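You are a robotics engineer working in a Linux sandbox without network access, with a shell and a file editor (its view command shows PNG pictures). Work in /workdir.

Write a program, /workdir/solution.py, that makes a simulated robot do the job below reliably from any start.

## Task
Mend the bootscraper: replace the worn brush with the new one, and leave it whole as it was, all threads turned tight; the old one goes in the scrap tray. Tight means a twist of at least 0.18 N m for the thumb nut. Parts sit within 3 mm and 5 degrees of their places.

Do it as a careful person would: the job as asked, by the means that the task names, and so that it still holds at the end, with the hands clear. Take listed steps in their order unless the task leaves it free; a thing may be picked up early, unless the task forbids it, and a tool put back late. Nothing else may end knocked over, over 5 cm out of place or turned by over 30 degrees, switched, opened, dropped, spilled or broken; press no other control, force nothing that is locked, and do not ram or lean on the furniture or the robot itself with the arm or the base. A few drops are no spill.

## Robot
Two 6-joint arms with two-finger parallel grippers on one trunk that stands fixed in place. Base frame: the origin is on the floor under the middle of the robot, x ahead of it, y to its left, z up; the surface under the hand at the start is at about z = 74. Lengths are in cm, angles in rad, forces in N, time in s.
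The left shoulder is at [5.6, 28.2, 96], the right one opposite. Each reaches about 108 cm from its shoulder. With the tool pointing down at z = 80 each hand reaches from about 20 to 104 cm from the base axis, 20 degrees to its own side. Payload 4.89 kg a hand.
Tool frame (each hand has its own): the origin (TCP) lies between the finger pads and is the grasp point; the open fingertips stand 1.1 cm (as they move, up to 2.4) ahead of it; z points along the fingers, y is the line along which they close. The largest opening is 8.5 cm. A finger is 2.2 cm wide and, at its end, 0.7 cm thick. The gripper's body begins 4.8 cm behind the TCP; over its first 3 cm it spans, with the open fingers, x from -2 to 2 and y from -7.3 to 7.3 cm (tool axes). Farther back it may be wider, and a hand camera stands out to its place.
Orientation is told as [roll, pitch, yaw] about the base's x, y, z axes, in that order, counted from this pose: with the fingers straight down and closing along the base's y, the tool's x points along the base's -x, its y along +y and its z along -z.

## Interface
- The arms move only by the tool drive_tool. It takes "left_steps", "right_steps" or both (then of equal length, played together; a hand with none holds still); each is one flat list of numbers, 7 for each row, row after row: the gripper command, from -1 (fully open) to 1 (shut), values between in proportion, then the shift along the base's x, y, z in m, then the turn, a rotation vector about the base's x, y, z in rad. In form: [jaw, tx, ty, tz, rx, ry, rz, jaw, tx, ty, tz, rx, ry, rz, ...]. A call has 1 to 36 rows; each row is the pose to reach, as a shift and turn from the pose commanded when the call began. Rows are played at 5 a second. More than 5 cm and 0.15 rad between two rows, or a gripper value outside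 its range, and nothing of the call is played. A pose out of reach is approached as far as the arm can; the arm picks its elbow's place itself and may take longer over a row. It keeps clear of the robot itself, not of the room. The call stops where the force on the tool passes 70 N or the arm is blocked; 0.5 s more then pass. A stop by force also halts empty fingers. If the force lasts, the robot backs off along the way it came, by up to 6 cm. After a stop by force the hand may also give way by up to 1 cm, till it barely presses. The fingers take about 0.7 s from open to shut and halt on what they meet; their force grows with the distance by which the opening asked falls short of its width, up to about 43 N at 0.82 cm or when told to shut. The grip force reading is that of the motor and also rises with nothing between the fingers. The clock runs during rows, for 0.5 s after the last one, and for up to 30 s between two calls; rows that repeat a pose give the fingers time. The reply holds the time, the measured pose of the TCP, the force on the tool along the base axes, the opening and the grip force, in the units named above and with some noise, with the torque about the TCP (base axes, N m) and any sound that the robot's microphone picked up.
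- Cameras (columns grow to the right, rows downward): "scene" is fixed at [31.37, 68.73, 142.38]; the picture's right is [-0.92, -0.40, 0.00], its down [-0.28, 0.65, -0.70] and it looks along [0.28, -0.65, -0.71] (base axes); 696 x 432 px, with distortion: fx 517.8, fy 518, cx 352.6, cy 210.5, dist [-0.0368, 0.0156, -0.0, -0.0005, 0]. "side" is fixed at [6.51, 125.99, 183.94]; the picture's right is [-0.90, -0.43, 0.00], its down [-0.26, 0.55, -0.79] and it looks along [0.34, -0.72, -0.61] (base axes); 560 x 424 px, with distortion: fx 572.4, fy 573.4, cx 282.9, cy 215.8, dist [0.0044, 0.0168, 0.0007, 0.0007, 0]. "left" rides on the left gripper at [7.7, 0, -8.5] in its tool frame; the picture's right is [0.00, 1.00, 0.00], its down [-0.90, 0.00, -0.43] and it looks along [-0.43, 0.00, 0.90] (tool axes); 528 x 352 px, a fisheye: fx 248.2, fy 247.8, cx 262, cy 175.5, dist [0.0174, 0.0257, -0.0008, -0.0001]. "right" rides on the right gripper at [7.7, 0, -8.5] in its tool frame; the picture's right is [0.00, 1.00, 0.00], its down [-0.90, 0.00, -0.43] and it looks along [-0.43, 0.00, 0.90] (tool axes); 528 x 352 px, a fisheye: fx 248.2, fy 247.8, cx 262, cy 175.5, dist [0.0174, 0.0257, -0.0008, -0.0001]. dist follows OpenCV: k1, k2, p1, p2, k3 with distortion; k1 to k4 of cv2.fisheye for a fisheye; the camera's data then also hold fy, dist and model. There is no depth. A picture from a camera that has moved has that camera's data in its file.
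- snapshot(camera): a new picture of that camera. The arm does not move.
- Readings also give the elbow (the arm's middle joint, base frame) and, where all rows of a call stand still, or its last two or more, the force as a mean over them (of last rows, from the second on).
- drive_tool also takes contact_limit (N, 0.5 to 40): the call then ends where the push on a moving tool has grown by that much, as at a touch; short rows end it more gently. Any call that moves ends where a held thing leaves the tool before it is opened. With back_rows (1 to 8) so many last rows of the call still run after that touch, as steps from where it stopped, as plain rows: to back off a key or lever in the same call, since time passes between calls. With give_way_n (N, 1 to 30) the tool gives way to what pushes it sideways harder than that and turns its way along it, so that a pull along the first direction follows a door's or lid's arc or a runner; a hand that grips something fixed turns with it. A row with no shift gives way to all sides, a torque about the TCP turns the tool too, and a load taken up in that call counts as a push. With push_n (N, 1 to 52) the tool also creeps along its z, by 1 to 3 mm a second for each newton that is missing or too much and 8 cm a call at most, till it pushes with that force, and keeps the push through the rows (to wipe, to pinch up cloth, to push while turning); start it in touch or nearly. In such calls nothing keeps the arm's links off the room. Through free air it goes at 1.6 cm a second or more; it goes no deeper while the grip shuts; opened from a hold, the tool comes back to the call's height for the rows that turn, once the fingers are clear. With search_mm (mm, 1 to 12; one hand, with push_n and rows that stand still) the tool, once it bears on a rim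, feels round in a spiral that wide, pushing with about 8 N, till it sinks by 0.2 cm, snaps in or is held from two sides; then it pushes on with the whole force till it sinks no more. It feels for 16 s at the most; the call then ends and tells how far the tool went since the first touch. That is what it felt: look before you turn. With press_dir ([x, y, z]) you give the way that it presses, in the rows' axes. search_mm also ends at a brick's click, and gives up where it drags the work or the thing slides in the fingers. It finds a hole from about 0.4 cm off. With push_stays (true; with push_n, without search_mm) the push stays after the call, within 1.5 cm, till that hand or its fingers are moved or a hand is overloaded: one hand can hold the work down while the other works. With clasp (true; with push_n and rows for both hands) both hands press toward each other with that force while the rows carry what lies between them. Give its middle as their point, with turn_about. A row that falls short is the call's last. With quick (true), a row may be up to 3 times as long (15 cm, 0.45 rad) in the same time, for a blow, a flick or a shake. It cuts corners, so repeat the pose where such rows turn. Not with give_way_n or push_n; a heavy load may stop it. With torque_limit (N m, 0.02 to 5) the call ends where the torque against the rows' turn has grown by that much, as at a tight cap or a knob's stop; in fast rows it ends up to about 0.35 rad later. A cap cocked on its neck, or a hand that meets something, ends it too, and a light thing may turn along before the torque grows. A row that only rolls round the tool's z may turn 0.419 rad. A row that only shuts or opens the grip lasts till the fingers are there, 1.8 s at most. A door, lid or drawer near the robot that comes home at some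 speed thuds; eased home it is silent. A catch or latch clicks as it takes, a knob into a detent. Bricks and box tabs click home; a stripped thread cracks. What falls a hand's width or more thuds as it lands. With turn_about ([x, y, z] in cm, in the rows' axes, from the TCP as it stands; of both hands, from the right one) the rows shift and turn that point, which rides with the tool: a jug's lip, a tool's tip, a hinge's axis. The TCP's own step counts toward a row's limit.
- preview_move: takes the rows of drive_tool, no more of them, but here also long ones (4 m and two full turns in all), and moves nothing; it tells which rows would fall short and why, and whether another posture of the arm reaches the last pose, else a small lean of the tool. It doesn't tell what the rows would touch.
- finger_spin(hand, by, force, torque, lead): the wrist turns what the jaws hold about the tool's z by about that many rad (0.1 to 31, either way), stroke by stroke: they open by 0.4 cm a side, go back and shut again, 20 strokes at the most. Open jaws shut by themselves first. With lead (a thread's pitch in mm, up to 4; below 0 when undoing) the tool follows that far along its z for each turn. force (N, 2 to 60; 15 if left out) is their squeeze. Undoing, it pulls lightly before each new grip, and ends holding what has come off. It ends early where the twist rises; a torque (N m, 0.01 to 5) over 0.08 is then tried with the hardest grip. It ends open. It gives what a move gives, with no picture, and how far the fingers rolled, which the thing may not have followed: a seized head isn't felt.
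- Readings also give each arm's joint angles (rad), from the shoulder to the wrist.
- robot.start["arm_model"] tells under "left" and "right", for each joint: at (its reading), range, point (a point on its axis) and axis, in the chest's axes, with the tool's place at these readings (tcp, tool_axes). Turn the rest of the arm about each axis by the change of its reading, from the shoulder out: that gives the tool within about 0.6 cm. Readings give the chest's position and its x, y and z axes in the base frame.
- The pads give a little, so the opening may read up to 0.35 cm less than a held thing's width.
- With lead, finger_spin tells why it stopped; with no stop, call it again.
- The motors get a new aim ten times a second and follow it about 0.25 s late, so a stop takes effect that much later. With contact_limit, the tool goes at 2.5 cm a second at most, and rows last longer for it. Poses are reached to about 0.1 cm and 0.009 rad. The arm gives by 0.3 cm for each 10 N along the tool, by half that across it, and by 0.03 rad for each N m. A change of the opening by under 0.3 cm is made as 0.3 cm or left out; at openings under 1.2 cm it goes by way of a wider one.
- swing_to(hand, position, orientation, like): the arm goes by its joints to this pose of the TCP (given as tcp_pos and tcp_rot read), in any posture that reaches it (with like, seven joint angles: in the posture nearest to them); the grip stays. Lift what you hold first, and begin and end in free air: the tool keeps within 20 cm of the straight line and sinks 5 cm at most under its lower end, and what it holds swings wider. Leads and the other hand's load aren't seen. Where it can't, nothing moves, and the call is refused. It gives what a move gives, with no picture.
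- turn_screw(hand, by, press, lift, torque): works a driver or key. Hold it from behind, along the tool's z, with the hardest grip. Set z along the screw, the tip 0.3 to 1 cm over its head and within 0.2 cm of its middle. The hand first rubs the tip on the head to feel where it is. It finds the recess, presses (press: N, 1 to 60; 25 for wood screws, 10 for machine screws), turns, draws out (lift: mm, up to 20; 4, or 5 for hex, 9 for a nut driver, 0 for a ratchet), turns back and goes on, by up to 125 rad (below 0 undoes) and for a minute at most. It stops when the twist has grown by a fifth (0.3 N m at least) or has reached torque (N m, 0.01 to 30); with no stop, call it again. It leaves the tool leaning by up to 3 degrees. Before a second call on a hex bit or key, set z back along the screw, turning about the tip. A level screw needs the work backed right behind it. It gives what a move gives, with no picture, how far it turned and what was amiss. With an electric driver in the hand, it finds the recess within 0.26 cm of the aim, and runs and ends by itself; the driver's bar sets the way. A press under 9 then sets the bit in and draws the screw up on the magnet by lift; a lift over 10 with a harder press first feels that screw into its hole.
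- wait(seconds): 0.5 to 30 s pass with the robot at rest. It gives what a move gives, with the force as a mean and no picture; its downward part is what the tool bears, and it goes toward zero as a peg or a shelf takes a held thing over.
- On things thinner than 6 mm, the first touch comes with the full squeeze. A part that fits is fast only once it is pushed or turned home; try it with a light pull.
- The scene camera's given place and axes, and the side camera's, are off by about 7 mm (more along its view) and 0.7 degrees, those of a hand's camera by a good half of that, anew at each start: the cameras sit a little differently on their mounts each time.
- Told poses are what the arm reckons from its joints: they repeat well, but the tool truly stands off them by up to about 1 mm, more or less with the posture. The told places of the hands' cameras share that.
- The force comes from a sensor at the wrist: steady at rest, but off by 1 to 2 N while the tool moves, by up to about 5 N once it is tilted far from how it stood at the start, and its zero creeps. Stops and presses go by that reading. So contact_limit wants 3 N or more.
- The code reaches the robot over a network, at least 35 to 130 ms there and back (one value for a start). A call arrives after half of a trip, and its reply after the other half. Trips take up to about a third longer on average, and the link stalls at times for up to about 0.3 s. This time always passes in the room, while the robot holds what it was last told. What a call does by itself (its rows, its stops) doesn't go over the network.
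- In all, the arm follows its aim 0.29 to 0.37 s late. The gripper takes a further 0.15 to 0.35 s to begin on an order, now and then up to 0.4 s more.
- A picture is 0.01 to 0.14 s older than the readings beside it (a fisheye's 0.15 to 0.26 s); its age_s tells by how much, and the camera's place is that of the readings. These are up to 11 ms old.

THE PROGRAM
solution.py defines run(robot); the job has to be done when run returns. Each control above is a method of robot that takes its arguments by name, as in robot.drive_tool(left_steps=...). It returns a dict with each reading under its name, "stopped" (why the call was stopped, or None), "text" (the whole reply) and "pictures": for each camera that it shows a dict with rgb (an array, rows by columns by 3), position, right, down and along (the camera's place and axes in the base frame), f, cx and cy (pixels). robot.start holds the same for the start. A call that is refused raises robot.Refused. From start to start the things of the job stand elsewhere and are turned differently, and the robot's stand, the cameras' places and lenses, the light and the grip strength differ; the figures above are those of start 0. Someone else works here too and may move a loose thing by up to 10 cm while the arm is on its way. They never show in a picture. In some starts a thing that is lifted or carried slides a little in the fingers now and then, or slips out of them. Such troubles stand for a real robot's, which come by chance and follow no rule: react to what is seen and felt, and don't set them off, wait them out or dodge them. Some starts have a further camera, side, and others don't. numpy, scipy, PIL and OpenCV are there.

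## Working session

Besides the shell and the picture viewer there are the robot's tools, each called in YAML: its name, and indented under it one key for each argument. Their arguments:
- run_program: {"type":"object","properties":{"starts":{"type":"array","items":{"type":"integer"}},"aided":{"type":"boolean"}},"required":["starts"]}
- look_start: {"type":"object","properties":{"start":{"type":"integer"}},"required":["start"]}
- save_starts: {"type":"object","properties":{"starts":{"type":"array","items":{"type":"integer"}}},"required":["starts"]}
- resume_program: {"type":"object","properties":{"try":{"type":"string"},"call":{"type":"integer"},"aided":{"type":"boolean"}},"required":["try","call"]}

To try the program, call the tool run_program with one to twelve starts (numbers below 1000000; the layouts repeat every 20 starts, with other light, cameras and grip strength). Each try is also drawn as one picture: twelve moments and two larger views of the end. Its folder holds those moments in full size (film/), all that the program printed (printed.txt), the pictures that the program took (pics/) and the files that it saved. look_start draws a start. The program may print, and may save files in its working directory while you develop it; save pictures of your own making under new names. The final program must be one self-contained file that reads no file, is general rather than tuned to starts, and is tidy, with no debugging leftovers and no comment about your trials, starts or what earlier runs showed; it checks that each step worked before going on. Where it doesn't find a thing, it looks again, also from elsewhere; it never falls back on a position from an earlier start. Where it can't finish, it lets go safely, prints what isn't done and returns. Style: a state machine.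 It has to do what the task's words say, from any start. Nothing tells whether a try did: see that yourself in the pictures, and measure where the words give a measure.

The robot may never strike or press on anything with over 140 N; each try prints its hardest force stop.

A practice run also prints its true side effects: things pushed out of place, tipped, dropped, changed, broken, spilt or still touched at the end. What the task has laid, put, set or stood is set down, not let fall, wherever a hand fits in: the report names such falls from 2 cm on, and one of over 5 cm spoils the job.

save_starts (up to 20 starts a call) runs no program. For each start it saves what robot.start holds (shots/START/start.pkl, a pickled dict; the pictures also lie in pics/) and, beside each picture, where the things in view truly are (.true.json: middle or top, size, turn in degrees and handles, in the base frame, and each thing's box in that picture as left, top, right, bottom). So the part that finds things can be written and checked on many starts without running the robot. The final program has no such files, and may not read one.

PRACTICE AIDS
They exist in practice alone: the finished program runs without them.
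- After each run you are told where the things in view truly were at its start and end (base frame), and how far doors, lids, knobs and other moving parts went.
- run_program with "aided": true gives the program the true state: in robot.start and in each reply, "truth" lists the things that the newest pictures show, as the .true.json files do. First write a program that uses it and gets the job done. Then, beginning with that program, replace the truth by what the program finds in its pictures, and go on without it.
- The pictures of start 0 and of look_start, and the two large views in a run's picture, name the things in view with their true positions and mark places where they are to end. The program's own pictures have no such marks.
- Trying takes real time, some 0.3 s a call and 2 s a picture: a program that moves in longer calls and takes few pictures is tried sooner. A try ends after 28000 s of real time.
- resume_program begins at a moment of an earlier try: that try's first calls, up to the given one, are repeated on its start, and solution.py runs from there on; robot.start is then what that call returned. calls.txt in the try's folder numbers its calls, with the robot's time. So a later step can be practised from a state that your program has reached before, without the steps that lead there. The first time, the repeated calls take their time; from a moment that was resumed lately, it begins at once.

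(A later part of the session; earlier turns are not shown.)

```bash
cd /workdir && cat src/20_vision.py
```

```text
# ---------------------------------------------------------------- pictures

def box_points(x, y, z):
    """Points all over a box, given as three (low, high) ranges."""
    axes = [np.linspace(low, high, 5) for low, high in (x, y, z)]
    return np.stack(np.meshgrid(*axes), -1).reshape(-1, 3)


def gripper_boxes(opening):
    """Boxes round the fingers and the palm, in the tool frame."""
    tip, gap = fingertip(opening), opening / 2
    boxes = [box_points((-2.0, 2.0), (-4.0, 4.0), (-9.0, -4.8))]
    for side in (np.array([1, 1, 1]), np.array([1, -1, 1])):
        boxes += [side * box_points((-1.1, 1.1), (gap, gap + 0.8), (tip - 3.8, tip)),
                  side * box_points((-1.9, 1.9), (gap, gap + 2.8), (tip - 5.5, tip - 3.6)),
                  side * box_points((-1.9, 1.9), (gap / 2, 7.3), (-6.0, tip - 5.5))]
    return boxes


def hand_points(opening):
    """Points all over the gripper, in the frame of the hand's pose."""
    return np.vstack(gripper_boxes(opening)) @ TOOL_DOWN


def wall_boxes(frame):
    """Boxes round the two upright side brushes, in the base frame."""
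    return [frame.to_base(box_points((-WALL_END, WALL_END),
                                     (side * WALL_INSIDE, side * WALL_OUTSIDE),
                                     (0.0, WALL_HEIGHT))) for side in (1, -1)]


def told_pose(picture):
    axes = np.array([picture[k] for k in ("right", "down", "along")], float).T
    return np.array(picture["position"], float), Rotation.from_matrix(axes).as_matrix()


class Camera:
    """What is known of one camera: its colour cast, its seat on the hand and that seat's error."""

    def __init__(self, picture, tool=None):
        self.mount = np.zeros(6)
        self.mat_colour = None
        if tool is not None:
            place, axes = told_pose(picture)
            self.seat, self.seat_axes = tool.to_own(place), tool.axes.T @ axes

    @property
    def calibrated(self):
        return bool(self.mount.any())


class View:
    """One picture. For a hand camera, tool is the hand's pose and opening its opening."""

    def __init__(self, picture, camera, tool=None, opening=None):
        self.picture, self.camera, self.tool = picture, camera, tool
        self.rgb = np.asarray(picture["rgb"], np.float32)
        if tool is None:
            self.told_place, self.told_axes = told_pose(picture)
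        else:
            self.told_place, self.told_axes = tool.to_base(camera.seat), tool.axes @ camera.seat_axes
        self.fisheye = picture.get("model") == "fisheye"
        height, width = self.rgb.shape[:2]
        self.clear = np.zeros((height, width), np.float32)
        self.clear[2:-2, 2:-2] = 1
        if self.fisheye:
            rows, columns = np.mgrid[:height, :width]
            self.clear[np.hypot(columns - width / 2, rows - height / 2) > 0.52 * width] = 0
        if tool is not None:
            self.clear *= self.unhidden([tool.to_base(box @ TOOL_DOWN)
                                         for box in gripper_boxes(opening)], 8)
        self.colours = self._classify()

    def place(self, mount=None):
        mount = self.camera.mount if mount is None else mount
        return self.told_place + self.told_axes @ mount[:3]

    def along_sight(self, pose, rise):
        """The pose, raised along the line of sight to it."""
        sight = self.place() - pose.origin
        return Pose(pose.origin + sight * rise / sight[2], pose.yaw, pose.pitch, pose.roll)

    def project(self, points, mount=None):
        """The pixels of points in the base frame."""
        mount = self.camera.mount if mount is None else mount
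        axes = self.told_axes @ Rotation.from_rotvec(mount[3:]).as_matrix()
        x, y, z = np.moveaxis((points - self.place(mount)) @ axes, -1, 0)
        pic = self.picture
        k = pic.get("dist", np.zeros(5))
        if self.fisheye:
            radius = np.hypot(x, y) + 1e-9
            angle = np.arctan2(radius, z)
            scale = angle * np.polyval([k[3], k[2], k[1], k[0], 1], angle ** 2) / radius
            x, y = x * scale, y * scale
        else:
            x, y = (np.clip(c / np.maximum(z, 1e-3), -1.5, 1.5) for c in (x, y))
            r2 = x * x + y * y
            scale = np.polyval([k[4], k[1], k[0], 1], r2)
            x, y = (x * scale + 2 * k[2] * x * y + k[3] * (r2 + 2 * x * x),
                    y * scale + 2 * k[3] * x * y + k[2] * (r2 + 2 * y * y))
        return np.stack([pic["f"] * x + pic["cx"], pic.get("fy", pic["f"]) * y + pic["cy"]], -1)

    def unhidden(self, boxes, margin):
        """A mask that is 0 where the boxes show, widened by margin pixels."""
        mask = np.ones(self.rgb.shape[:2], np.uint8)
        for box in boxes:
            hull = cv2.convexHull(np.clip(self.project(box), -2000, 2000).astype(np.int32))
            cv2.fillConvexPoly(mask, hull, 0)
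            cv2.polylines(mask, [hull], True, 0, 2 * margin)
        return mask.astype(np.float32)

    def hues(self, shade):
        """The picture as two hue channels and its brightness, which counts by shade."""
        return self.rgb @ np.float32([[1.5, 0, shade], [-1.5, 0.9, shade], [0, -0.9, shade]])

    def _classify(self):
        """For each colour of the kit, how well each pixel has it; the mat sets the white point."""
        logs = np.log(cv2.GaussianBlur(self.rgb, (0, 0), 1.0) + 8)
        redness, yellowness = logs[..., 0] - logs[..., 1], logs[..., 1] - logs[..., 2]
        usable = (logs[..., 1] > np.log(58)) & (yellowness > -0.12) & (yellowness < 0.24)
        green = usable & (redness < -0.02) & (self.clear > 0)
        if green.sum() > 1500:
            green &= redness < np.percentile(redness[green], 20) + 0.05
            self.camera.mat_colour = np.median(logs[green], 0)
        mat = self.camera.mat_colour
        if mat is None:
            mat = np.log([115.0, 135.0, 122.0])
        a = redness - (mat[0] - mat[1])
        b = yellowness - (mat[1] - mat[2])
        light = logs[..., 1] - mat[1]
        warm = ramp(a, 0.26, 0.34) * ramp(a, 0.75, 0.6) * ramp(b, 0.04, 0.11) * ramp(b, 0.52, 0.4)
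        grey = ramp(a, 0.08, 0.16) * ramp(a, 0.42, 0.32) * ramp(np.abs(b), 0.18, 0.1)
        yellow = ramp(b, 0.38, 0.55) * ramp(a, 0.8, 0.6)
        glare = ramp(self.rgb[..., :2].min(-1), 228, 245)
        return {"red": ramp(a - b, 0.36, 0.55) * ramp(a, 0.4, 0.55),
                "warm": warm,
                "wood": np.maximum(warm * ramp(light, -0.05, 0.2), 0.7 * glare),
                "yellow": yellow,
                "brass": np.maximum(yellow, glare),
                "grey": grey * ramp(light, -1.1, -0.8) * ramp(light, 0.45, 0.25),
                "dark": grey * ramp(light, 0.05, -0.35)}


def sample(image, pixels):
    """The image's values at an array of pixels, 0 outside it."""
    pixels = np.asarray(pixels, np.float32)
    grid = pixels.reshape(len(pixels), -1, 2)
    values = cv2.remap(image, grid[..., 0].copy(), grid[..., 1].copy(), cv2.INTER_LINEAR)
    return values.reshape(pixels.shape[:-1] + image.shape[2:])


# ------------------------------------------------- finding things by colour
# A pattern is a list of patches: (colour, height over the top face, points).
# A colour with "not " before it must be missing there.

UNSEEN = 0.35


def grid(us, vs):
    return np.array([(u, v) for u in us for v in vs], float)


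def ring(radius, count):
    angles = np.arange(count) * 2 * np.pi / count
    return radius * np.stack([np.cos(angles), np.sin(angles)], -1)


def both_ends(colour, height, points):
    return [(colour, height, points), (colour, height, -points)]


def brush_pattern(bristles, back):
    return [(bristles, 2.0, grid((-6, -4, -2, 0, 2, 4, 6), (-0.9, 0.9))),
            *both_ends("not " + bristles, 2.0, grid((-5, -2.5, 0, 2.5, 5), (3.4,))),
            *both_ends(back, 0.0, grid((9.5, 10.4, 12.4), (-1.2, 1.2))),
            ("not " + back, 0.0, np.vstack([grid((-12, -10, 10, 12), (-3.2, 3.2)),
                                            grid((-14, 14), (-1, 0, 1))]))]


FRAME_PATTERN = [*both_ends("red", 7.9, grid((-5, -2.5, 0, 2.5, 5), (5.8,))),
                 *both_ends("warm", 0.0, grid((10, 12, 14.2), (-8.2, -4, 4, 8.2))),
                 ("not warm", 0.0, np.vstack([grid((-16, 16), (-7, -3, 3, 7)),
                                              grid((-14, -11, 11, 14), (-10, 10))]))]
TRAY_PATTERN = [*both_ends("yellow", -0.5, grid((2, 6, 10, 13.6), (-4.3, -3.2, 3.2, 4.3))),
                *both_ends("not yellow", -0.5, grid((-12, -6, 0, 6, 12), (6.6,))),
                *both_ends("not yellow", -0.5, grid((15.8,), (-3, 0, 3)))]
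NEW_BRUSH_PATTERN = brush_pattern("red", "wood")
WORN_BRUSH_PATTERN = brush_pattern("dark", "grey")
NUT_PATTERN = [("brass", 0.0, ring(0.95, 10)),
               *both_ends("not brass", 0.0, ring(2.3, 12)[:6])]


def colour_at(views, colour, points):
    """How well the points (rows, columns, 3) show a colour, over all views that see them."""
    total, weight = 0.01 * UNSEEN, 0.01
    for view in views:
        pixels = view.project(points)
        seen = sample(view.clear, pixels)
        value = sample(view.colours[colour.split()[-1]].astype(np.float32), pixels)
        total = total + seen * (1 - value if colour.startswith("not ") else value)
        weight = weight + seen
    return (total / weight).astype(np.float32)


def match(views, pattern, pose):
    """How well the pattern shows at this pose, from 0 to 1."""
    parts = [colour_at(views, colour, pose.to_base([[(*p, height) for p in points]])).mean()
             for colour, height, points in pattern]
    return float(np.prod(parts) ** (1 / len(parts)))


def search(views, pattern, middle, reach, yaws=np.arange(0, np.pi, np.pi / 60), cell=0.4):
    """The level pose within reach of middle at which the pattern shows best, and its match."""
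    inner = int(reach / cell)
    border = int(max(np.linalg.norm(p, axis=1).max() for _, _, p in pattern) / cell) + 2
    offsets = np.arange(-inner - border, inner + border + 1) * cell
    plane = np.stack([*np.meshgrid(offsets, offsets, indexing="ij"),
                      np.zeros((len(offsets),) * 2)], -1) + middle
    maps = {key: cv2.GaussianBlur(colour_at(views, key[0], plane + key[1] * UP), (0, 0), 0.6)
            for key in {patch[:2] for patch in pattern}}
    size, best, best_pose = 2 * inner + 1, -1.0, None
    for yaw in yaws:
        score = np.ones((size, size), np.float32)
        for colour, height, points in pattern:
            cells = np.rint(points @ turn([0, 0, yaw])[:2, :2].T / cell).astype(int) + border
            score *= sum(maps[colour, height][i:i + size, j:j + size] for i, j in cells) / len(cells)
        score = cv2.GaussianBlur(score, (0, 0), 0.8)
        i, j = np.unravel_index(score.argmax(), score.shape)
        if score[i, j] > best:
            best, best_pose = score[i, j], Pose(plane[i + border, j + border], yaw)
    return best_pose, match(views, pattern, best_pose)


# ------------------------------------------------ measuring things by edges
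# An outline is an array of rows [point, outward direction] in the thing's own frame.

def straight_edge(start, end, outward, spacing):
    count = int(np.hypot(*np.subtract(end, start)) / spacing) + 1
    return np.array([(*p, 0, *outward, 0) for p in np.linspace(start, end, count)], float)


def round_edge(middle, radius, count, outward):
    return np.array([(*(middle + radius * d), 0, *(outward * d), 0) for d in ring(1, count)])


def end_outline(length, width, start, corner, spacing):
    """The end of a rectangle's outline, from start on along x and without its corners."""
    x, y = length / 2, width / 2
    return np.vstack([straight_edge((x, corner - y), (x, y - corner), (1, 0), spacing),
                      straight_edge((start, y), (x - corner, y), (0, 1), spacing),
                      straight_edge((start, -y), (x - corner, -y), (0, -1), spacing)])


def with_other_end(outline):
    return np.vstack([outline, outline * [-1, -1, 1, -1, -1, 1]])


BOARD_OUTLINE = (with_other_end(end_outline(BOARD_LENGTH, BOARD_WIDTH, 7.0, 0.8, 0.4))
                 - [0, 0, BOARD_BEVEL, 0, 0, 0])
TRAY_OUTLINE = with_other_end(end_outline(TRAY_LENGTH, TRAY_WIDTH, 0.5, 1.5, 0.8))
# One end of a brush, about the middle of its hole, with both edges of its end face.
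END_EDGE = straight_edge((-1.5, -1.65), (-1.5, 1.65), (-1, 0), 0.18)
HOLE_OUTLINE = round_edge((0, 0), HOLE_RADIUS, 28, -1)
END_OUTLINE = np.vstack([HOLE_OUTLINE,
                         straight_edge((-1.15, 2), (3.0, 2), (0, 1), 0.17),
                         straight_edge((-1.15, -2), (3.0, -2), (0, -1), 0.17),
                         END_EDGE, END_EDGE - [0, 0, BRUSH_BACK, 0, 0, 0]])
END_FACE = np.array([(u, v, 0) for u, v in grid(np.arange(-1, 2.6, 0.35), np.linspace(-1.5, 1.5, 9))
                     if np.hypot(u, v) > 1.0])
NUT_OUTLINE = np.vstack([round_edge((0, 0), NUT_RADIUS, 40, 1),
                         round_edge((0, 0), NUT_BORE, 20, -1)])


def find_edges(view, hues, mask, outline, pose, mount, span):
    """Look across the outline for colour steps, up to span cm away.

    Gives the outline's points, the pixels of their steps, the directions
    across them, their weights, and how many points were in view.
    """
    points, outward = pose.to_base(outline[:, :3]), outline[:, 3:] @ pose.axes.T
    pixels = view.project(points, mount)
    along = view.project(points + 0.05 * np.cross(pose.axes[:, 2], outward), mount) - pixels
    along /= np.linalg.norm(along, axis=1, keepdims=True) + 1e-9
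    across = along[:, ::-1] * [1, -1]
    to_camera = view.place(mount) - points
    distance = np.linalg.norm(to_camera, axis=1)
    spans = np.maximum(span * view.picture["f"] / distance, 1.5)
    steps = np.arange(-np.ceil(spans.max()) - 4, np.ceil(spans.max()) + 4.1, 0.5)
    lines = pixels[:, None] + steps[:, None] * across[:, None]
    profile = sum(sample(hues, lines + shift * along[:, None]) for shift in (-1, 0, 1)) / 3
    profile = cv2.GaussianBlur(profile, (9, 1), 1.2)
    slope = np.linalg.norm(np.gradient(profile, 0.5, axis=1), axis=2)
    peak = np.zeros_like(slope, bool)
    peak[:, 1:-1] = (slope[:, 1:-1] >= slope[:, :-2]) & (slope[:, 1:-1] > slope[:, 2:])
    merit = slope * peak * (np.abs(steps) <= spans[:, None]) * np.exp(-(steps / spans[:, None]) ** 2)
    rows, best = np.arange(len(points)), np.clip(merit.argmax(1), 1, len(steps) - 2)
    before, top, after = (slope[rows, best + k] for k in (-1, 0, 1))
    shift = steps[best] + 0.25 * (before - after) / np.minimum(before - 2 * top + after, -1e-6)
    # Where a side face shows, so does its lower edge; with a second step so close, either counts less.
    side_shows = np.sum(to_camera * outward, axis=1) > 0
    in_view = (sample(mask, pixels) > 0.99) & (side_shows | (outline[:, 2] > -1))
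    found = in_view & (merit[rows, best] > 0) & (top > 3)
    weight = ramp(top, 0, 12) * np.where(side_shows, 0.4, 1.0)
    steps_at = pixels + shift[:, None] * across
    return outline[found, :3], steps_at[found], across[found], weight[found], int(in_view.sum())


# How far a fit may stray from its guess: along and about the thing's own axes.
FLAT = (3.0, 3.0, 1e-3, 1e-4, 1e-4, 0.3)
UPRIGHT = (3.0, 3.0, 3.0, 0.02, 0.02, 1e-4)
LYING = (1.0, 1.0, 2.0, 0.02, 0.02, 0.05)
ALIGNED = (1.0, 1.0, 1.0, 0.02, 0.01, 0.005)
HELD = (1.0, 0.3, 0.5, 0.003, 0.1, 0.003)
MOUNT_SLACK = (0.4, 0.4, 0.4, 0.008, 0.008, 0.008)

Fit = namedtuple("Fit", "share pose mount")


def fit(views, outline, guess, slack, spans=(0.7, 0.35, 0.15, 0.08), boxes=(), calibrate=False, shade=0.1):
    """Lay the outline on the views' edges; with calibrate, fit their camera's mount too.

    With little shade, shadows make weak edges, but so do the edges between a thing's own faces.
    The fit's share tells how much of the visible outline lies on an edge.
    """
    images = [(view, view.hues(shade), view.clear * view.unhidden(boxes, 3)) for view in views]
    scales = np.r_[slack, MOUNT_SLACK if calibrate else ()]
    state = np.zeros(len(scales))

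    def unpack(x):
        return guess @ Pose.from_vector(x), x[6:] if calibrate else None

    def misses(x):
        pose, mount = unpack(x)
        return np.concatenate([
            np.sum((view.project(pose.to_base(points), mount) - pixels) * across, axis=1)
            for view, (points, pixels, across, _, _) in zip(views, edges)])

    def costs(x):
        miss = misses(x)
        softened = np.sign(miss) * softness * np.sqrt(np.log1p((miss / softness) ** 2))
        return np.r_[softened * weights / 0.5, x / scales]

    for span in spans:
        edges = [find_edges(*image, outline, *unpack(state), span) for image in images]
        weights = np.concatenate([e[3] for e in edges])
        if len(weights) < 12:
            return Fit(0.0, guess, None)
        softness = max(0.5, 4 * span)
        state = least_squares(costs, state, x_scale=scales, max_nfev=12).x
    return Fit(float(np.sum(np.abs(misses(state)) < 1.0) / sum(e[4] for e in edges)), *unpack(state))


def best_fit(view, outline, guesses, slack, **options):
    """The best of the fits that begin at these guesses; an earlier one wins a close contest."""
    best = None
    for guess in guesses:
        found = fit([view], outline, guess, slack, **options)
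        if best is None or found.share > best.share + 0.03:
            best = found
        if best.share > 0.93:
            break
    return best


def shows_hole(view, pose):
    """Whether the hole's rim stands out from a plain face round it, as it doesn't among bristles."""
    slopes = np.gradient(cv2.GaussianBlur(view.hues(0.4), (0, 0), 1.0), axis=(0, 1))
    slope = np.linalg.norm(np.concatenate(slopes, -1), axis=-1)
    rim, face = (sample(slope, view.project(pose.to_base(points))) for points in (HOLE_OUTLINE[:, :3], END_FACE))
    return np.median(rim) > 1.3 * np.percentile(face, 80)


def fit_end(view, guesses, slack):
    """The pose of the hole in a brush's end, or None."""
    found = best_fit(view, END_OUTLINE, guesses, slack, spans=(0.45, 0.22, 0.11, 0.06), shade=0.25)
    if found.share < 0.93:
        # A side may have caught on a shadow, or be dim: begin again from the hole, and go by brightness too.
        hole = fit([view], HOLE_OUTLINE, found.pose, (0.3, 0.3, 1e-3, 1e-4, 1e-4, 1e-4), (0.3, 0.15), shade=0.7).pose
        guesses = [view.along_sight(hole, rise * slack[2]) for rise in (0, -0.5, -1, -1.5, 0.5)]
        again = best_fit(view, END_OUTLINE, guesses, slack, spans=(0.12, 0.08, 0.06), shade=0.7)
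        found = max(found, again, key=lambda f: f.share)
    return found.pose if found.share > 0.65 and shows_hole(view, found.pose) else None
```

```bash
cd /workdir && cat src/30_arm.py
```

```text
# ---------------------------------------------------------------- the arms

TRAVEL_Z = 89.5     # empty fingers pass over the side brushes
CLOSE_Z = 91.5      # the scraper's board fills the picture
LOOK_Z = 99.0       # a whole brush is in the picture
HIGH_Z = 106.0      # over all that stands on the table


class Setback(Exception):
    """A step didn't work."""


class Arm:
    """One arm with its gripper and camera.

    Its aim is the pose last commanded, from which each call counts its rows.
    Its load is the width of what it holds, or None.
    """

    def __init__(self, robot, name):
        self.robot, self.name, self.readings = robot, name, robot.start
        self.shoulder = np.add(robot.start["chest position"], robot.start["arm_model"][name]["point"][0])
        self.side = np.sign(self.shoulder[1])
        self.jaw, self.load, self.aim, self.home = -1.0, None, self.pose, self.pose
        self.camera = Camera(robot.start["pictures"][name], self.pose)

    def read(self, reading):
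        return np.array(self.readings[f"{self.name}_{reading}"], float)

    @property
    def pose(self):
        return self.unwound(Pose.from_vector([*self.read("tcp_pos"), *self.read("tcp_rot")]))

    @property
    def opening(self):
        return float(self.read("gripper_width"))

    # What the arm can reach

    def bearing(self, point):
        """The hand's yaw at this point with the wrist in the middle of its range."""
        x, y = (point - self.shoulder)[:2]
        return np.arctan2(y, x) + self.side * np.arcsin(min(1.0, WRIST_ASIDE / np.hypot(x, y)))

    def unwound(self, pose):
        """The pose with its yaw counted as the wrist has to turn to it."""
        bearing = self.bearing(pose.origin)
        return Pose(pose.origin, bearing + wrap(pose.yaw - bearing), pose.pitch, pose.roll)

    def nearest_reachable(self, pose, spare=0.0):
        rise = pose.origin[2] + WRIST_ABOVE - self.shoulder[2]
        ahead = WRIST_BEHIND + np.sqrt(max((ARM_STRETCH - spare) ** 2 - rise ** 2, 0.0))
        share = min(1.0, np.hypot(ahead, WRIST_ASIDE) / apart(pose.origin, self.shoulder))
        origin = at_height(self.shoulder + share * (pose.origin - self.shoulder), pose.origin[2])
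        bearing = self.bearing(origin)
        yaw = bearing + np.clip(wrap(pose.yaw - bearing), -WRIST_RANGE, WRIST_RANGE)
        return Pose(origin, yaw, pose.pitch, pose.roll)

    def reaches(self, pose):
        return np.allclose(self.nearest_reachable(pose).vector, self.unwound(pose).vector)

    # Moving

    def take_readings(self, reply, aim=None):
        """Keep a reply's readings; without an aim that still holds, the pose stands in for it."""
        self.readings = reply
        self.aim = aim if aim is not None and not reply["stopped"] else self.pose
        if self.load is not None and (self.opening < self.load - 0.7 or "left the tool" in str(reply["stopped"])):
            self.load = None
            raise Setback(f"the {self.name} hand lost what it held")
        return reply["stopped"]

    def drive(self, poses, **options):
        """Play one row for each pose. Gives why the call was stopped, or None."""
        steps = []
        for pose in poses:
            rotation = Rotation.from_matrix(pose.axes @ self.aim.axes.T).as_rotvec()
            steps += [self.jaw, *(pose.origin - self.aim.origin) / 100, *rotation]
        reply = self.robot.drive_tool(**{f"{self.name}_steps": [float(s) for s in steps]}, **options)
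        return self.take_readings(reply, poses[-1])

    def feel_way(self, *poses, step, limit=None):
        """Go straight through the poses; tells whether something stopped the hand on the way."""
        path = path_through([self.aim, *map(self.unwound, poses)], step)
        path.append(path[-1])
        options = {} if limit is None else {"contact_limit": limit}
        for rows in np.array_split(np.array(path), len(path) // 24 + 1):
            if self.drive(list(rows), **options):
                return True
            if np.linalg.norm(self.pose.origin - self.aim.origin) > 1.0:
                self.aim = self.pose
                raise Setback(f"the {self.name} hand fell short")
        return False

    def move(self, *poses, step=4.0, limit=None):
        if self.feel_way(*poses, step=step, limit=limit):
            raise Setback(f"the {self.name} hand met something")

    def rise(self, z):
        if self.aim.origin[2] < z - 0.1:
            above = Pose(at_height(self.aim.origin, z), self.aim.yaw, self.aim.pitch, self.aim.roll)
            self.move(self.nearest_reachable(above), step=3.0)

    def travel(self, pose, opening):
        """Take the empty hand up, over and down to a pose, and set its opening on the way."""
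        self.rise(TRAVEL_Z)
        self.jaw = max(-1.0, 1 - 2 * opening / FULL_OPENING)
        self.move(self.nearest_reachable(pose.levelled(max(pose.origin[2], TRAVEL_Z)), 1.0))
        if pose.origin[2] < TRAVEL_Z:
            self.move(pose, step=1.0, limit=6)

    def park(self):
        place = Pose([self.shoulder[0] + 44, self.shoulder[1], HIGH_Z])
        if apart(self.aim.origin, place.origin) > 2:
            self.rise(LOOK_Z)
            self.move(place)

    def go_home(self):
        self.travel(self.home, FULL_OPENING)

    def settle(self):
        """Let the hand come to rest, and learn from where it rests what its aim is."""
        aim = self.aim
        self.take_readings(self.robot.wait(seconds=0.5), aim)
        self.aim = Pose.from_vector(aim.vector + 0.3 * (self.pose.vector - aim.vector))

    def true_up(self, pose):
        """Reach a pose with an exact yaw. The wrist ignores small turns, so it swings out and back."""
        self.move(pose, step=1.0)
        for _ in range(4):
            if abs(wrap(self.pose.yaw - pose.yaw)) < 0.002:
                return
            self.drive([self.aim @ Pose([0, 0, 0], 0.028)])
            self.drive([self.unwound(pose)])
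            self.settle()

    # Gripping and looking

    def open(self, opening):
        self.jaw, self.load = max(-1.0, 1 - 2 * opening / FULL_OPENING), None
        self.drive([self.aim] * 3)

    def grip(self, width):
        """Shut on a thing of this width."""
        self.jaw = 1.0
        self.drive([self.aim] * 3)
        if not -0.5 < self.opening - width < 0.4:
            self.open(width + 1.5)
            raise Setback(f"the {self.name} hand didn't get its grip")
        self.load = self.opening

    def let_go(self):
        """Set down what the hand holds, on whatever is under it, and ease the fingers."""
        if self.load is not None:
            self.feel_way(self.aim.raised(TABLE_Z + 2.0 - self.aim.origin[2]), step=0.2, limit=4)
        if self.jaw == 1.0:
            self.open(self.opening + 1.5)

    def spin(self, **options):
        """Turn a nut with the fingers. Gives why they stopped."""
        self.load = None
        return self.take_readings(self.robot.finger_spin(hand=self.name, **options)) or ""

    def look(self):
        self.settle()
        picture = self.robot.snapshot(camera=self.name)["pictures"][self.name]
        return View(picture, self.camera, self.pose, self.opening)

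    def look_at(self, pose, z=LOOK_Z):
        """A view from above along this pose's yaw."""
        self.travel(Pose(at_height(pose.origin - 4 * heading(pose.yaw), z), pose.yaw), FULL_OPENING)
        return self.look()
```

```bash
cd /workdir && cat src/40_task.py
```

```text
# ----------------------------------------------------------------- the job

MAT_Z = TABLE_Z + MAT
BOARD_Z = MAT_Z + BOARD_HEIGHT
CARRY_Z = BOARD_Z + STUD_HEIGHT + 1.0 + BRUSH_BACK      # a brush or the nut passes over the stud
OVER_WALLS_Z = BOARD_Z + WALL_HEIGHT + 2.0 + BRUSH_BACK

# Places in the tray's frame and in the scraper's, whose x points to the stud.
IN_TRAY = Pose([0, 0, TRAY_FLOOR - TRAY_HEIGHT + BRUSH_BACK])
SEAT = Pose([0, 0, BRUSH_BACK], np.pi)
NUT_SEAT = Pose([HOLE_AT, 0, BRUSH_BACK + NUT_HEIGHT], np.pi)
NUT_RESTS = [Pose([12.3, side * 6.2, NUT_HEIGHT], np.pi) for side in (1, -1)]

# How things lie in the hand; a brush is held by its near end and points away from the camera.
BRUSH_HOLD, BRUSH_OPENING = Pose([8.8, 0, -0.9]), 5.6
NUT_HOLD, NUT_OPENING = Pose([0, 0, -1.0]), 4.2
NEAR_HOLE, FAR_HOLE, FAR_END = (Pose([u, 0, 0]) for u in (-HOLE_AT, HOLE_AT, BRUSH_LENGTH / 2))
UNDERSIDE = np.array([(u, v, -BRUSH_BACK) for u in np.linspace(-13, 13, 27) for v in (-2, 2)])

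TWIST, PROOF_TWIST = 0.35, 0.25                         # N m: applied, and checked; 0.18 is asked for
VISITS_ALLOWED = 12


class Thing:
    """How a thing looks, at about what height, and where it was last seen."""

    def __init__(self, name, pattern, z, measure, outline=None):
        self.name, self.pattern, self.z, self.measure, self.outline = name, pattern, z, measure, outline
        self.pose = None


class Job:
    """The state machine. Each state is a method that returns the next one.

    The states named look_at_... judge how far the work has come, and so check
    the steps before them. After a setback the hands set down what they hold,
    and the work goes on from the last of these states.
    """

    def __init__(self, robot):
        self.robot = robot
        self.fitter, self.remover = Arm(robot, "right"), Arm(robot, "left")
        self.scraper = Thing("scraper", FRAME_PATTERN, BOARD_Z, self.measure_flat, BOARD_OUTLINE)
        self.tray = Thing("tray", TRAY_PATTERN, MAT_Z + TRAY_HEIGHT, self.measure_flat, TRAY_OUTLINE)
        self.worn = Thing("worn brush", WORN_BRUSH_PATTERN, MAT_Z + BRUSH_BACK + 1.0, self.measure_brush)
        self.new = Thing("new brush", NEW_BRUSH_PATTERN, MAT_Z + BRUSH_BACK + 1.0, self.measure_brush)
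        self.nut = Thing("nut", NUT_PATTERN, BOARD_Z + NUT_HEIGHT, self.measure_nut)
        self.hold = None
        self.swings = cycle((0.0, 0.008, -0.008, 0.016, -0.016))
        self.to_do = {self.worn: "the worn brush isn't in the tray",
                      self.new: "the new brush isn't fitted",
                      self.nut: "the nut isn't tightened on the new brush"}

    def run(self):
        state = checkpoint = self.survey
        visits = Counter()
        while state is not None and visits[state] < VISITS_ALLOWED:
            visits[state] += 1
            if state.__name__.startswith("look_at"):
                checkpoint = state
            try:
                state = state()
            except (Setback, self.robot.Refused) as setback:
                print(f"{state.__name__}: {setback}")
                self.with_both_arms(Arm.let_go)
                state = checkpoint
        for action in (Arm.let_go, Arm.park, Arm.go_home):
            self.with_both_arms(action)
        print("Not done: " + "; ".join(self.to_do.values()) if self.to_do else
              f"Done. The nut bears a twist of {PROOF_TWIST} N m without turning.")

    def with_both_arms(self, action):
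        for arm in (self.fitter, self.remover):
            try:
                action(arm)
            except (Setback, self.robot.Refused) as setback:
                print(f"{action.__name__}: {setback}")

    # States: getting to know the place

    def survey(self):
        """Find the scraper roughly in the first pictures."""
        pictures, middle = self.robot.start["pictures"], np.array([65.0, 0.0, BOARD_Z])
        hands = [View(pictures[arm.name], arm.camera, arm.pose, arm.opening)
                 for arm in (self.fitter, self.remover)]
        scene = [View(pictures["scene"], Camera(pictures["scene"]))]
        pose, _ = max((search(views, FRAME_PATTERN, middle, 45, cell=0.5) for views in (hands, scene)),
                      key=lambda found: found[1])
        self.scraper.pose = pose.facing(-np.pi / 2)
        return self.look_at_scraper

    def look_at_scraper(self):
        """Calibrate the cameras; the hand at the nut's end of the scraper is to be the fitter."""
        for arm in (self.remover, self.fitter):
            if not arm.camera.calibrated:
                self.calibrate(arm)
        for _ in range(2):
            seat = self.frame @ NUT_SEAT
            self.remover.park()
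            if search([self.fitter.look_at(seat)], NUT_PATTERN, seat.origin, 1.5, [0], 0.15)[1] > 0.7:
                self.nut.pose, self.worn.pose = seat, self.frame @ SEAT
                return self.look_at_nut_to_remove
            self.scraper.pose, self.fitter, self.remover = self.frame.reversed(), self.remover, self.fitter
        self.find(self.fitter, self.scraper)
        raise Setback("the nut doesn't show on either end")

    # States: taking the nut off

    def look_at_nut_to_remove(self):
        self.track_frame(self.fitter, self.find(self.fitter, self.nut))
        u, v, _ = self.frame.to_own(self.nut.pose.origin)
        if self.nut_on_stud():
            return self.unscrew_nut
        if abs(v) < 4.6 and abs(u) < BOARD_LENGTH / 2:
            self.straddle_nut()
            return self.lay_nut_aside
        return self.look_at_worn_brush

    def unscrew_nut(self):
        arm = self.fitter
        self.straddle_nut()
        for _ in range(4):
            if "come off" in arm.spin(by=-25.0, lead=-THREAD_PITCH_MM, force=25, torque=1.0):
                return self.lay_nut_aside
        arm.open(NUT_OPENING)
        return self.look_at_nut_to_remove

    def lay_nut_aside(self):
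        arm = self.fitter
        rest = min((self.frame @ rest for rest in NUT_RESTS), key=lambda p: apart(p.origin, arm.shoulder))
        self.grip_nut()
        self.carry_nut(rest)
        self.set_down(arm, self.nut, rest, NUT_OPENING)
        return self.look_at_nut_to_remove

    # States: scrapping the worn brush

    def look_at_worn_brush(self):
        arm = self.remover
        self.find(arm, self.tray)
        view = self.find(arm, self.worn)
        if self.in_tray(self.worn.pose):
            self.to_do.pop(self.worn, None)
            return self.look_at_new_brush
        self.track_frame(arm, view)
        return self.scrap_worn_brush

    def scrap_worn_brush(self):
        arm = self.remover
        self.tray.pose = self.tray.pose.facing(self.handy_yaw(arm))
        self.pick_brush(arm, self.worn)
        self.bring_over(arm, self.worn, self.tray, IN_TRAY)
        self.set_down(arm, self.worn, self.tray.pose @ IN_TRAY, BRUSH_OPENING)
        return self.look_at_worn_brush

    # States: fitting the new brush

    def look_at_new_brush(self):
        self.locate_frame(self.fitter)
        self.find(self.fitter, self.new)
        if self.is_seated(self.new.pose):
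            self.to_do.pop(self.new, None)
            return self.look_at_nut_to_fit
        return self.fit_new_brush

    def fit_new_brush(self):
        """Each time that the far hole has missed the pin, the brush is swung another way about the stud."""
        arm = self.fitter
        self.pick_brush(arm, self.new)
        self.bring_over(arm, self.new, self.scraper, SEAT)
        seat = self.thread_on_stud(arm) @ NEAR_HOLE @ Pose([0, 0, 0], next(self.swings)) @ FAR_HOLE
        arm.true_up(seat.raised(PIN_HEIGHT + 0.4) @ self.hold.inverse)
        self.set_down(arm, self.new, seat, BRUSH_OPENING)
        return self.look_at_new_brush

    # States: putting the nut back

    def look_at_nut_to_fit(self):
        self.track_frame(self.fitter, self.find(self.fitter, self.nut))
        self.straddle_nut()
        return self.tighten_nut if self.nut_on_stud() else self.start_nut

    def start_nut(self):
        arm = self.fitter
        self.grip_nut()
        for _ in range(3):
            seat = self.frame @ NUT_SEAT
            self.carry_nut(seat)
            arm.feel_way(seat.raised(0.3) @ self.hold.inverse, step=0.15, limit=3)
            if "sank" in (arm.drive([arm.aim] * 10, push_n=8, search_mm=3) or ""):
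                self.nut.pose = arm.pose @ self.hold
                return self.tighten_nut
            arm.aim = arm.pose
        raise Setback("the nut didn't go onto the stud")

    def tighten_nut(self):
        for _ in range(4):
            if self.fitter.spin(by=25.0, lead=THREAD_PITCH_MM, force=20, torque=TWIST):
                break
        self.fitter.open(NUT_OPENING)
        return self.check_nut

    def check_nut(self):
        self.nut.pose = self.frame @ NUT_SEAT
        self.straddle_nut()
        if not self.bears_twist(self.fitter):
            raise Setback("the nut still turns")
        if self.nut.pose.origin[2] > (self.frame @ NUT_SEAT).origin[2] + 0.3:
            return self.unscrew_nut
        del self.to_do[self.nut]
        return None

    # Finding things

    @property
    def frame(self):
        return self.scraper.pose

    def inward_yaw(self, arm):
        """The direction along the scraper from this hand's end to its middle."""
        return self.frame.reversed().yaw if arm is self.fitter else self.frame.yaw

    def handy_yaw(self, arm):
        """Midway between pointing away from the robot and pointing into the scraper."""
        return self.inward_yaw(arm) + arm.side * np.pi / 4

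    def lookouts(self, arm, thing):
        """Where to look for a thing, from what height and how far around: where it was, then all over."""
        place = thing.pose
        if place is None:
            place = Pose(self.frame.origin - 27 * heading(self.inward_yaw(arm)), self.frame.yaw + np.pi / 2)
        else:
            yield place.facing(self.handy_yaw(arm)), LOOK_Z, 3
        yield place.facing(self.handy_yaw(arm)), LOOK_Z, 24
        yield Pose(place.origin, place.yaw + np.pi / 2).facing(self.handy_yaw(arm)), HIGH_Z, 24
        for x, y in ((55, 30), (75, 30), (75, 0), (55, 0), (55, -20)):
            yield Pose([x, arm.side * y, TABLE_Z]), HIGH_Z, 24

    def find(self, arm, thing):
        """Search for a thing's colours and measure its pose. Gives the view that shows it."""
        (self.remover if arm is self.fitter else self.fitter).park()
        options = dict(yaws=[self.inward_yaw(arm)], cell=0.2) if thing is self.nut else {}
        for lookout, z, reach in self.lookouts(arm, thing):
            view = arm.look_at(lookout, z)
            pose, score = search([view], thing.pattern, at_height(lookout.origin, thing.z), reach, **options)
            if score < (0.7 if reach < 10 else 0.55):
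                continue
            if z != LOOK_Z or apart(pose.origin, lookout.origin) > 2.5 or abs(np.sin(pose.yaw - lookout.yaw)) > 0.3:
                view = arm.look_at(pose.facing(self.handy_yaw(arm)))
                pose, _ = search([view], thing.pattern, pose.origin, 8, **options)
            pose = thing.measure(thing, view, pose, arm)
            if pose is not None:
                thing.pose = pose if thing.pose is None else pose.facing(thing.pose.yaw)
                return view
        raise Setback(f"the {thing.name} wasn't found")

    def measure_flat(self, thing, view, guess, arm):
        """The pose of the scraper or the tray, or None."""
        guesses = [guess @ Pose([shift, 0, 0]) for shift in (0, -0.8, 0.8)]
        found = best_fit(view, thing.outline, guesses, FLAT, calibrate=not arm.camera.calibrated,
                         boxes=wall_boxes(guess if thing is self.scraper else self.frame))
        return found.pose if found.share > 0.65 else None

    def measure_nut(self, nut, view, guess, arm):
        """The nut's pose, or None. From afar its height is unsure, so it is taken to lie on what is there."""
        for z, length, width in ((BOARD_Z + BRUSH_BACK, BRUSH_LENGTH, BRUSH_WIDTH),
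                                 (BOARD_Z, BOARD_LENGTH, BOARD_WIDTH), (MAT_Z, np.inf, np.inf)):
            guess = view.along_sight(guess, z + NUT_HEIGHT - guess.origin[2])
            if np.all(np.abs(self.frame.to_own(guess.origin)[:2]) < (length / 2, width / 2)):
                break
        guesses = [guess @ Pose([*shift, 0]) for shift in np.vstack([[0, 0], ring(0.5, 6)])]
        found = best_fit(view, NUT_OUTLINE, guesses, FLAT, spans=(0.4, 0.2, 0.1))
        return found.pose if found.share > 0.65 else None

    def measure_brush(self, brush, view, guess, arm):
        """A brush's pose from a closer look at each of its ends, or None."""
        guess = guess.facing(self.handy_yaw(arm))
        close = arm.look_at(guess, TRAVEL_Z)
        near = fit_end(close, [close.along_sight(guess @ NEAR_HOLE @ Pose([shift, 0, 0]), rise)
                               for rise in (0, 2.5) for shift in (0, -0.5, 0.5, -1, 1, -1.5, 1.5)], LYING)
        if near is None:
            return None
        end = near.levelled() @ FAR_HOLE @ FAR_HOLE
        far = fit_end(arm.look_at(end, TRAVEL_Z),
                      [(end @ Pose([0, shift, rise])).reversed()
                       for shift in (0, -0.5, 0.5) for rise in (0, 1.4, -1.4, 2.8, -2.8, 4.2, -4.2)], LYING)
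        if far is None or abs(np.linalg.norm(far.origin - near.origin) - 2 * HOLE_AT) > 0.6:
            return None
        x, y, z = far.origin - near.origin
        return Pose((near.origin + far.origin) / 2, np.arctan2(y, x), -np.arctan2(z, np.hypot(x, y)))

    def has_moved(self, thing, view):
        found = fit([view], thing.outline, thing.pose, FLAT, boxes=wall_boxes(self.frame))
        return found.share < 0.6 or apart(found.pose.origin, thing.pose.origin) > 0.5

    def track_frame(self, arm, view):
        if self.has_moved(self.scraper, view):
            self.locate_frame(arm)

    def along_frame(self, yaw):
        """A lookout from which both ends of the board show."""
        return Pose(self.frame.origin + 1.7 * heading(yaw), yaw)

    def locate_frame(self, arm):
        self.find(arm, self.scraper)
        view = arm.look_at(self.along_frame(self.inward_yaw(arm)), CLOSE_Z)
        self.scraper.pose = self.measure_flat(self.scraper, view, self.frame, arm) or self.frame

    def calibrate(self, arm):
        """Fit the camera's mount and the scraper's pose together, to views from all sides."""
        self.find(arm, self.scraper)
        inward = self.inward_yaw(arm)
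        across = Pose(self.frame.origin, inward + np.pi / 2).facing(self.handy_yaw(arm))
        views = [arm.look_at(self.along_frame(inward + np.pi), CLOSE_Z),
                 arm.look_at(across @ Pose([6, 9, 0]), CLOSE_Z),
                 arm.look_at(across @ Pose([6, 0, 0]), LOOK_Z + 4),
                 arm.look_at(across @ Pose([6, -9, 0]), CLOSE_Z),
                 arm.look_at(self.along_frame(inward), CLOSE_Z)]
        found = fit(views, BOARD_OUTLINE, self.frame, FLAT, spans=(1.2, 0.7, 0.35, 0.15, 0.08),
                    boxes=wall_boxes(self.frame), calibrate=True)
        if found.share < 0.85:
            raise Setback("the views of the scraper don't agree")
        self.scraper.pose, arm.camera.mount = found.pose, found.mount

    # Judging where things are

    def nut_on_stud(self):
        return apart(self.nut.pose.origin, (self.frame @ NUT_SEAT).origin) < 0.7

    def in_tray(self, brush):
        """Within the rim, there is nothing but the tray's floor to lie on."""
        spread = np.abs(self.tray.pose.to_own(brush.levelled().to_base(UNDERSIDE))).max(0)
        return spread[0] < TRAY_LENGTH / 2 - 0.2 and spread[1] < TRAY_WIDTH / 2 - 0.2

    def is_seated(self, brush):
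        holes, seat = np.array([NEAR_HOLE.origin, FAR_HOLE.origin]), self.frame @ SEAT
        return np.all(np.abs(seat.to_own(brush.facing(seat.yaw).to_base(holes)) - holes) < (0.4, 0.4, 0.6))

    def hits(self, points, margin, with_brush=False):
        """Whether any of the points lies in the scraper or the tray's rim, or within the margin beside them."""
        u, v, z = self.frame.to_own(points).T
        u, v = np.abs(u) - margin, np.abs(v)
        hit = (u < BOARD_LENGTH / 2) & (v < BOARD_WIDTH / 2 + margin) & (z < -0.3)
        hit |= (u < WALL_END) & (v > WALL_INSIDE - margin) & (v < WALL_OUTSIDE + margin) & (z < WALL_HEIGHT)
        if with_brush:
            top = np.where(u < BRISTLE_END, BRUSH_BACK + BRISTLE_HEIGHT, BRUSH_BACK - 0.3)
            hit |= (u < BRUSH_LENGTH / 2) & (v < BRUSH_WIDTH / 2 + margin) & (z < top)
        if self.tray.pose is not None:
            u, v, z = self.tray.pose.to_own(points).T
            outside = np.maximum(np.abs(u) - TRAY_LENGTH / 2, np.abs(v) - TRAY_WIDTH / 2)
            hit |= (outside > -0.3 - margin) & (outside < margin) & (z < -0.3)
        return bool(hit.any())

    def first_free_grip(self, arm, tools, opening, with_brush=False):
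        """The first of these poses that the hand reaches without touching anything."""
        for margin in (0.3, 0.0):
            for tool in tools:
                if arm.reaches(tool.raised(4)) and not self.hits(tool.to_base(hand_points(opening)), margin, with_brush):
                    return tool
        raise Setback("there is no room for a grip")

    # Handling the brushes

    def pick_brush(self, arm, brush):
        """Grip a brush by one end and lift it, checking on the way that its other end comes along."""
        first = brush.pose.facing(self.handy_yaw(arm))
        tool = self.first_free_grip(arm, [(end @ BRUSH_HOLD.inverse).levelled()
                                          for end in (first, first.reversed())], BRUSH_OPENING)
        arm.travel(tool.raised(4), BRUSH_OPENING)
        view, end = arm.look(), first.facing(tool.yaw) @ NEAR_HOLE
        end = fit_end(view, [view.along_sight(end @ Pose([shift, 0, 0]), rise)
                             for rise in (0, -0.8, 0.8, -2.0) for shift in (0, -0.4, 0.4)], ALIGNED)
        if end is None:
            raise Setback(f"the {brush.name} isn't where it was")
        brush.pose = end @ FAR_HOLE
        tool = (brush.pose @ BRUSH_HOLD.inverse).levelled()
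        arm.move(tool.raised(3), tool, step=0.4, limit=5)
        arm.grip(BRUSH_WIDTH)
        self.hold = arm.pose.inverse @ brush.pose
        self.see_held_brush(arm, brush)
        droop, lift = self.hold.pitch, CARRY_Z - BRUSH_BACK - brush.pose.to_base(UNDERSIDE)[:, 2].min()
        for height in np.linspace(0, max(lift, 1.0), 4)[1:]:
            arm.move(tool.raised(height), step=0.4, limit=8)
            self.see_held_brush(arm, brush)
            if self.hold.pitch - droop > 0.045:
                raise Setback(f"the {brush.name} tipped in the fingers")

    def see_held_brush(self, arm, brush):
        """Measure how the brush lies in the hand; the flat pads keep it straight, but it may slide or droop."""
        view = arm.look()
        hold = Pose([self.hold.origin[0], 0, self.hold.origin[2]], 0, self.hold.pitch)
        end = fit_end(view, [view.tool @ Pose([shift, 0, drop], 0, droop) @ hold @ NEAR_HOLE
                             for shift, drop in ((0, 0), (0, -0.5), (0.4, 0), (-0.4, 0))
                             for droop in (0, 0.12, 0.25, -0.12)], HELD)
        if end is None:
            raise Setback(f"the {brush.name} doesn't show in the fingers")
        brush.pose = end @ FAR_HOLE
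        self.hold = view.tool.inverse @ brush.pose
        if abs(self.hold.pitch) > 0.3:
            raise Setback(f"the {brush.name} droops too far")
        return view

    def plan_route(self, arm, start, goal):
        """Level poses of the held brush from start to goal: low and between the walls, if there is a way."""
        def through(*poses):
            tips = [arm.unwound(pose @ FAR_END) for pose in poses]
            return [tip @ FAR_END.inverse for tip in path_through(tips, 1.0, 0.05)]

        def is_free(path, margin):
            tools = [pose @ self.hold.inverse for pose in path]
            points = [pose.to_base(UNDERSIDE) for pose in path]
            return all(map(arm.reaches, tools)) and not self.hits(np.vstack(points), margin)

        start, goal = start.levelled(CARRY_Z), goal.levelled(CARRY_Z)
        mouth = Pose(at_height(self.frame.origin, CARRY_Z), self.inward_yaw(arm)) @ Pose([-WALL_END, 0, 0])
        gates = [[mouth @ Pose([-4, 0, 0], angle) @ FAR_END.inverse, mouth @ Pose([4, 0, 0]) @ FAR_END.inverse]
                 for angle in (0, 0.4, -0.4, 0.8, -0.8)]
        paths = sorted((through(start, *way, goal) for way in ([], *gates, *(gate[::-1] for gate in gates))), key=len)
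        for margin in (1.2, 0.6, 0.0):
            for path in paths:
                if is_free(path, margin):
                    return [start, *path]
        return through(start, start.levelled(OVER_WALLS_Z), goal.levelled(OVER_WALLS_Z), goal)

    def carry_brush(self, arm, brush, goal):
        """Bring the held brush over the goal, levelling it after each leg of the way. Gives the last view."""
        path, done, stops = self.plan_route(arm, brush.pose, goal), 0, 0
        while stops < 4:
            leg = path[done:done + 14]
            try:
                stopped = arm.feel_way(*(pose @ self.hold.inverse for pose in leg), step=2.0, limit=6)
            finally:
                brush.pose = arm.pose @ self.hold
            view = self.see_held_brush(arm, brush)
            if stopped:
                nearest = np.argmin([np.linalg.norm((pose @ NEAR_HOLE).origin - arm.pose.origin) for pose in leg])
                done, stops = max(done + nearest - 5, 0), stops + 1
            elif done + len(leg) < len(path):
                done += len(leg) - 1
            else:
                return view
        raise Setback(f"the {brush.name} meets something on its way")

    def bring_over(self, arm, brush, target, place):
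        """Carry the held brush over its place on the scraper or in the tray, wherever that is by then."""
        for _ in range(3):
            view = self.carry_brush(arm, brush, target.pose @ place)
            if not self.has_moved(target, view):
                return
            pose = target.measure(target, view, search([view], target.pattern, target.pose.origin, 12)[0], arm)
            if pose is None:
                break
            target.pose = pose.facing(target.pose.yaw)
        raise Setback(f"the {target.name} isn't where it was")

    def thread_on_stud(self, arm):
        """Lower the held brush until the stud is in its hole. Gives the seat, as it was felt."""
        for nudge in np.vstack([[0, 0], [0, 0], ring(0.15, 6), ring(0.3, 8)]):
            seat = self.frame @ SEAT @ Pose([*nudge, 0])
            arm.true_up(seat.raised(STUD_HEIGHT + 0.5) @ self.hold.inverse)
            if not arm.feel_way(seat.raised(PIN_HEIGHT + 0.4) @ self.hold.inverse, step=0.15, limit=4):
                return seat
            arm.move(arm.aim.raised(1.0), step=0.5)
            self.see_held_brush(arm, self.new)
        raise Setback("the stud didn't go into the hole")

    def set_down(self, arm, thing, place, opening):
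        """Lower the held thing to its place, and let go once it bears there."""
        thing.pose, tool = place, place @ self.hold.inverse
        arm.move(tool.raised(min(arm.aim.origin[2] - tool.origin[2], 2.0)), step=0.4, limit=5)
        if not arm.feel_way(tool.raised(-0.9), step=0.12, limit=4):
            raise Setback(f"nothing bears the {thing.name} where it should")
        arm.open(opening)

    # Handling the nut

    def see_nut(self, guess):
        """The nut's pose, from close by."""
        view = self.fitter.look()
        pose, _ = search([view], NUT_PATTERN, guess.origin, 1.5, [guess.yaw], 0.1)
        guesses = [view.along_sight(start.levelled(), rise) for start in (guess, pose) for rise in (0, 0.7, -0.7)]
        found = best_fit(view, NUT_OUTLINE, [guess, guess.raised(0.7), guess.raised(-0.5), *guesses], UPRIGHT,
                         spans=(0.35, 0.15, 0.06))
        if found.share < 0.65:
            raise Setback("the nut isn't where it should be")
        self.nut.pose = found.pose
        return found.pose

    def straddle_nut(self):
        """Put the open fingers round the nut."""
        arm = self.fitter
        turns = sorted(np.arange(-12, 12) * np.pi / 12, key=abs)
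        tools = [Pose(self.nut.pose.origin - NUT_HOLD.origin, self.inward_yaw(arm) + angle) for angle in turns]
        tool = self.first_free_grip(arm, tools, NUT_OPENING, with_brush=True)
        arm.travel(tool.raised(3), NUT_OPENING)
        resting = self.nut.pose.origin[2]
        seen = self.see_nut(self.nut.pose)
        if 0 < resting - seen.origin[2] < 0.6:
            seen = seen.levelled(resting)
        tool = Pose(seen.origin - NUT_HOLD.origin, tool.yaw)
        arm.move(tool.raised(2), tool, step=0.3, limit=5)

    def grip_nut(self):
        self.fitter.grip(2 * NUT_RADIUS)
        self.hold = NUT_HOLD

    def carry_nut(self, goal):
        """Lift the held nut and bring it over the goal, measuring how it lies in the fingers."""
        arm, goal = self.fitter, goal.levelled(CARRY_Z)

        def see_hold():
            self.hold = Pose(arm.pose.to_own(self.see_nut(arm.pose @ self.hold).origin))

        try:
            arm.move(arm.aim.levelled(CARRY_Z - self.hold.origin[2]), step=0.5, limit=12)
            see_hold()
            start, end = arm.aim.levelled(CARRY_Z - self.hold.origin[2]), arm.unwound(goal @ self.hold.inverse)
            hand = [tool.to_base(hand_points(2 * NUT_RADIUS)) for tool in path_through([start, end], 1.0)]
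            over = [start.levelled(TRAVEL_Z), end.levelled(TRAVEL_Z)] if self.hits(np.vstack(hand), 0.3, True) else []
            arm.move(start, *over, end, step=1.0, limit=6)
            see_hold()
            arm.move(goal @ self.hold.inverse, step=0.5)
        finally:
            self.nut.pose = (arm.pose @ self.hold).levelled()

    def bears_twist(self, arm):
        """Grip the nut and turn it on slowly. Tells whether the twist stopped the hand."""
        arm.grip(2 * NUT_RADIUS)
        stop = arm.drive(path_through([arm.aim, arm.aim @ Pose([0, 0, 0], -0.3)], 1.0, 0.015), torque_limit=PROOF_TWIST)
        arm.open(NUT_OPENING)
        return "torque" in (stop or "")


def run(robot):
    Job(robot).run()
```

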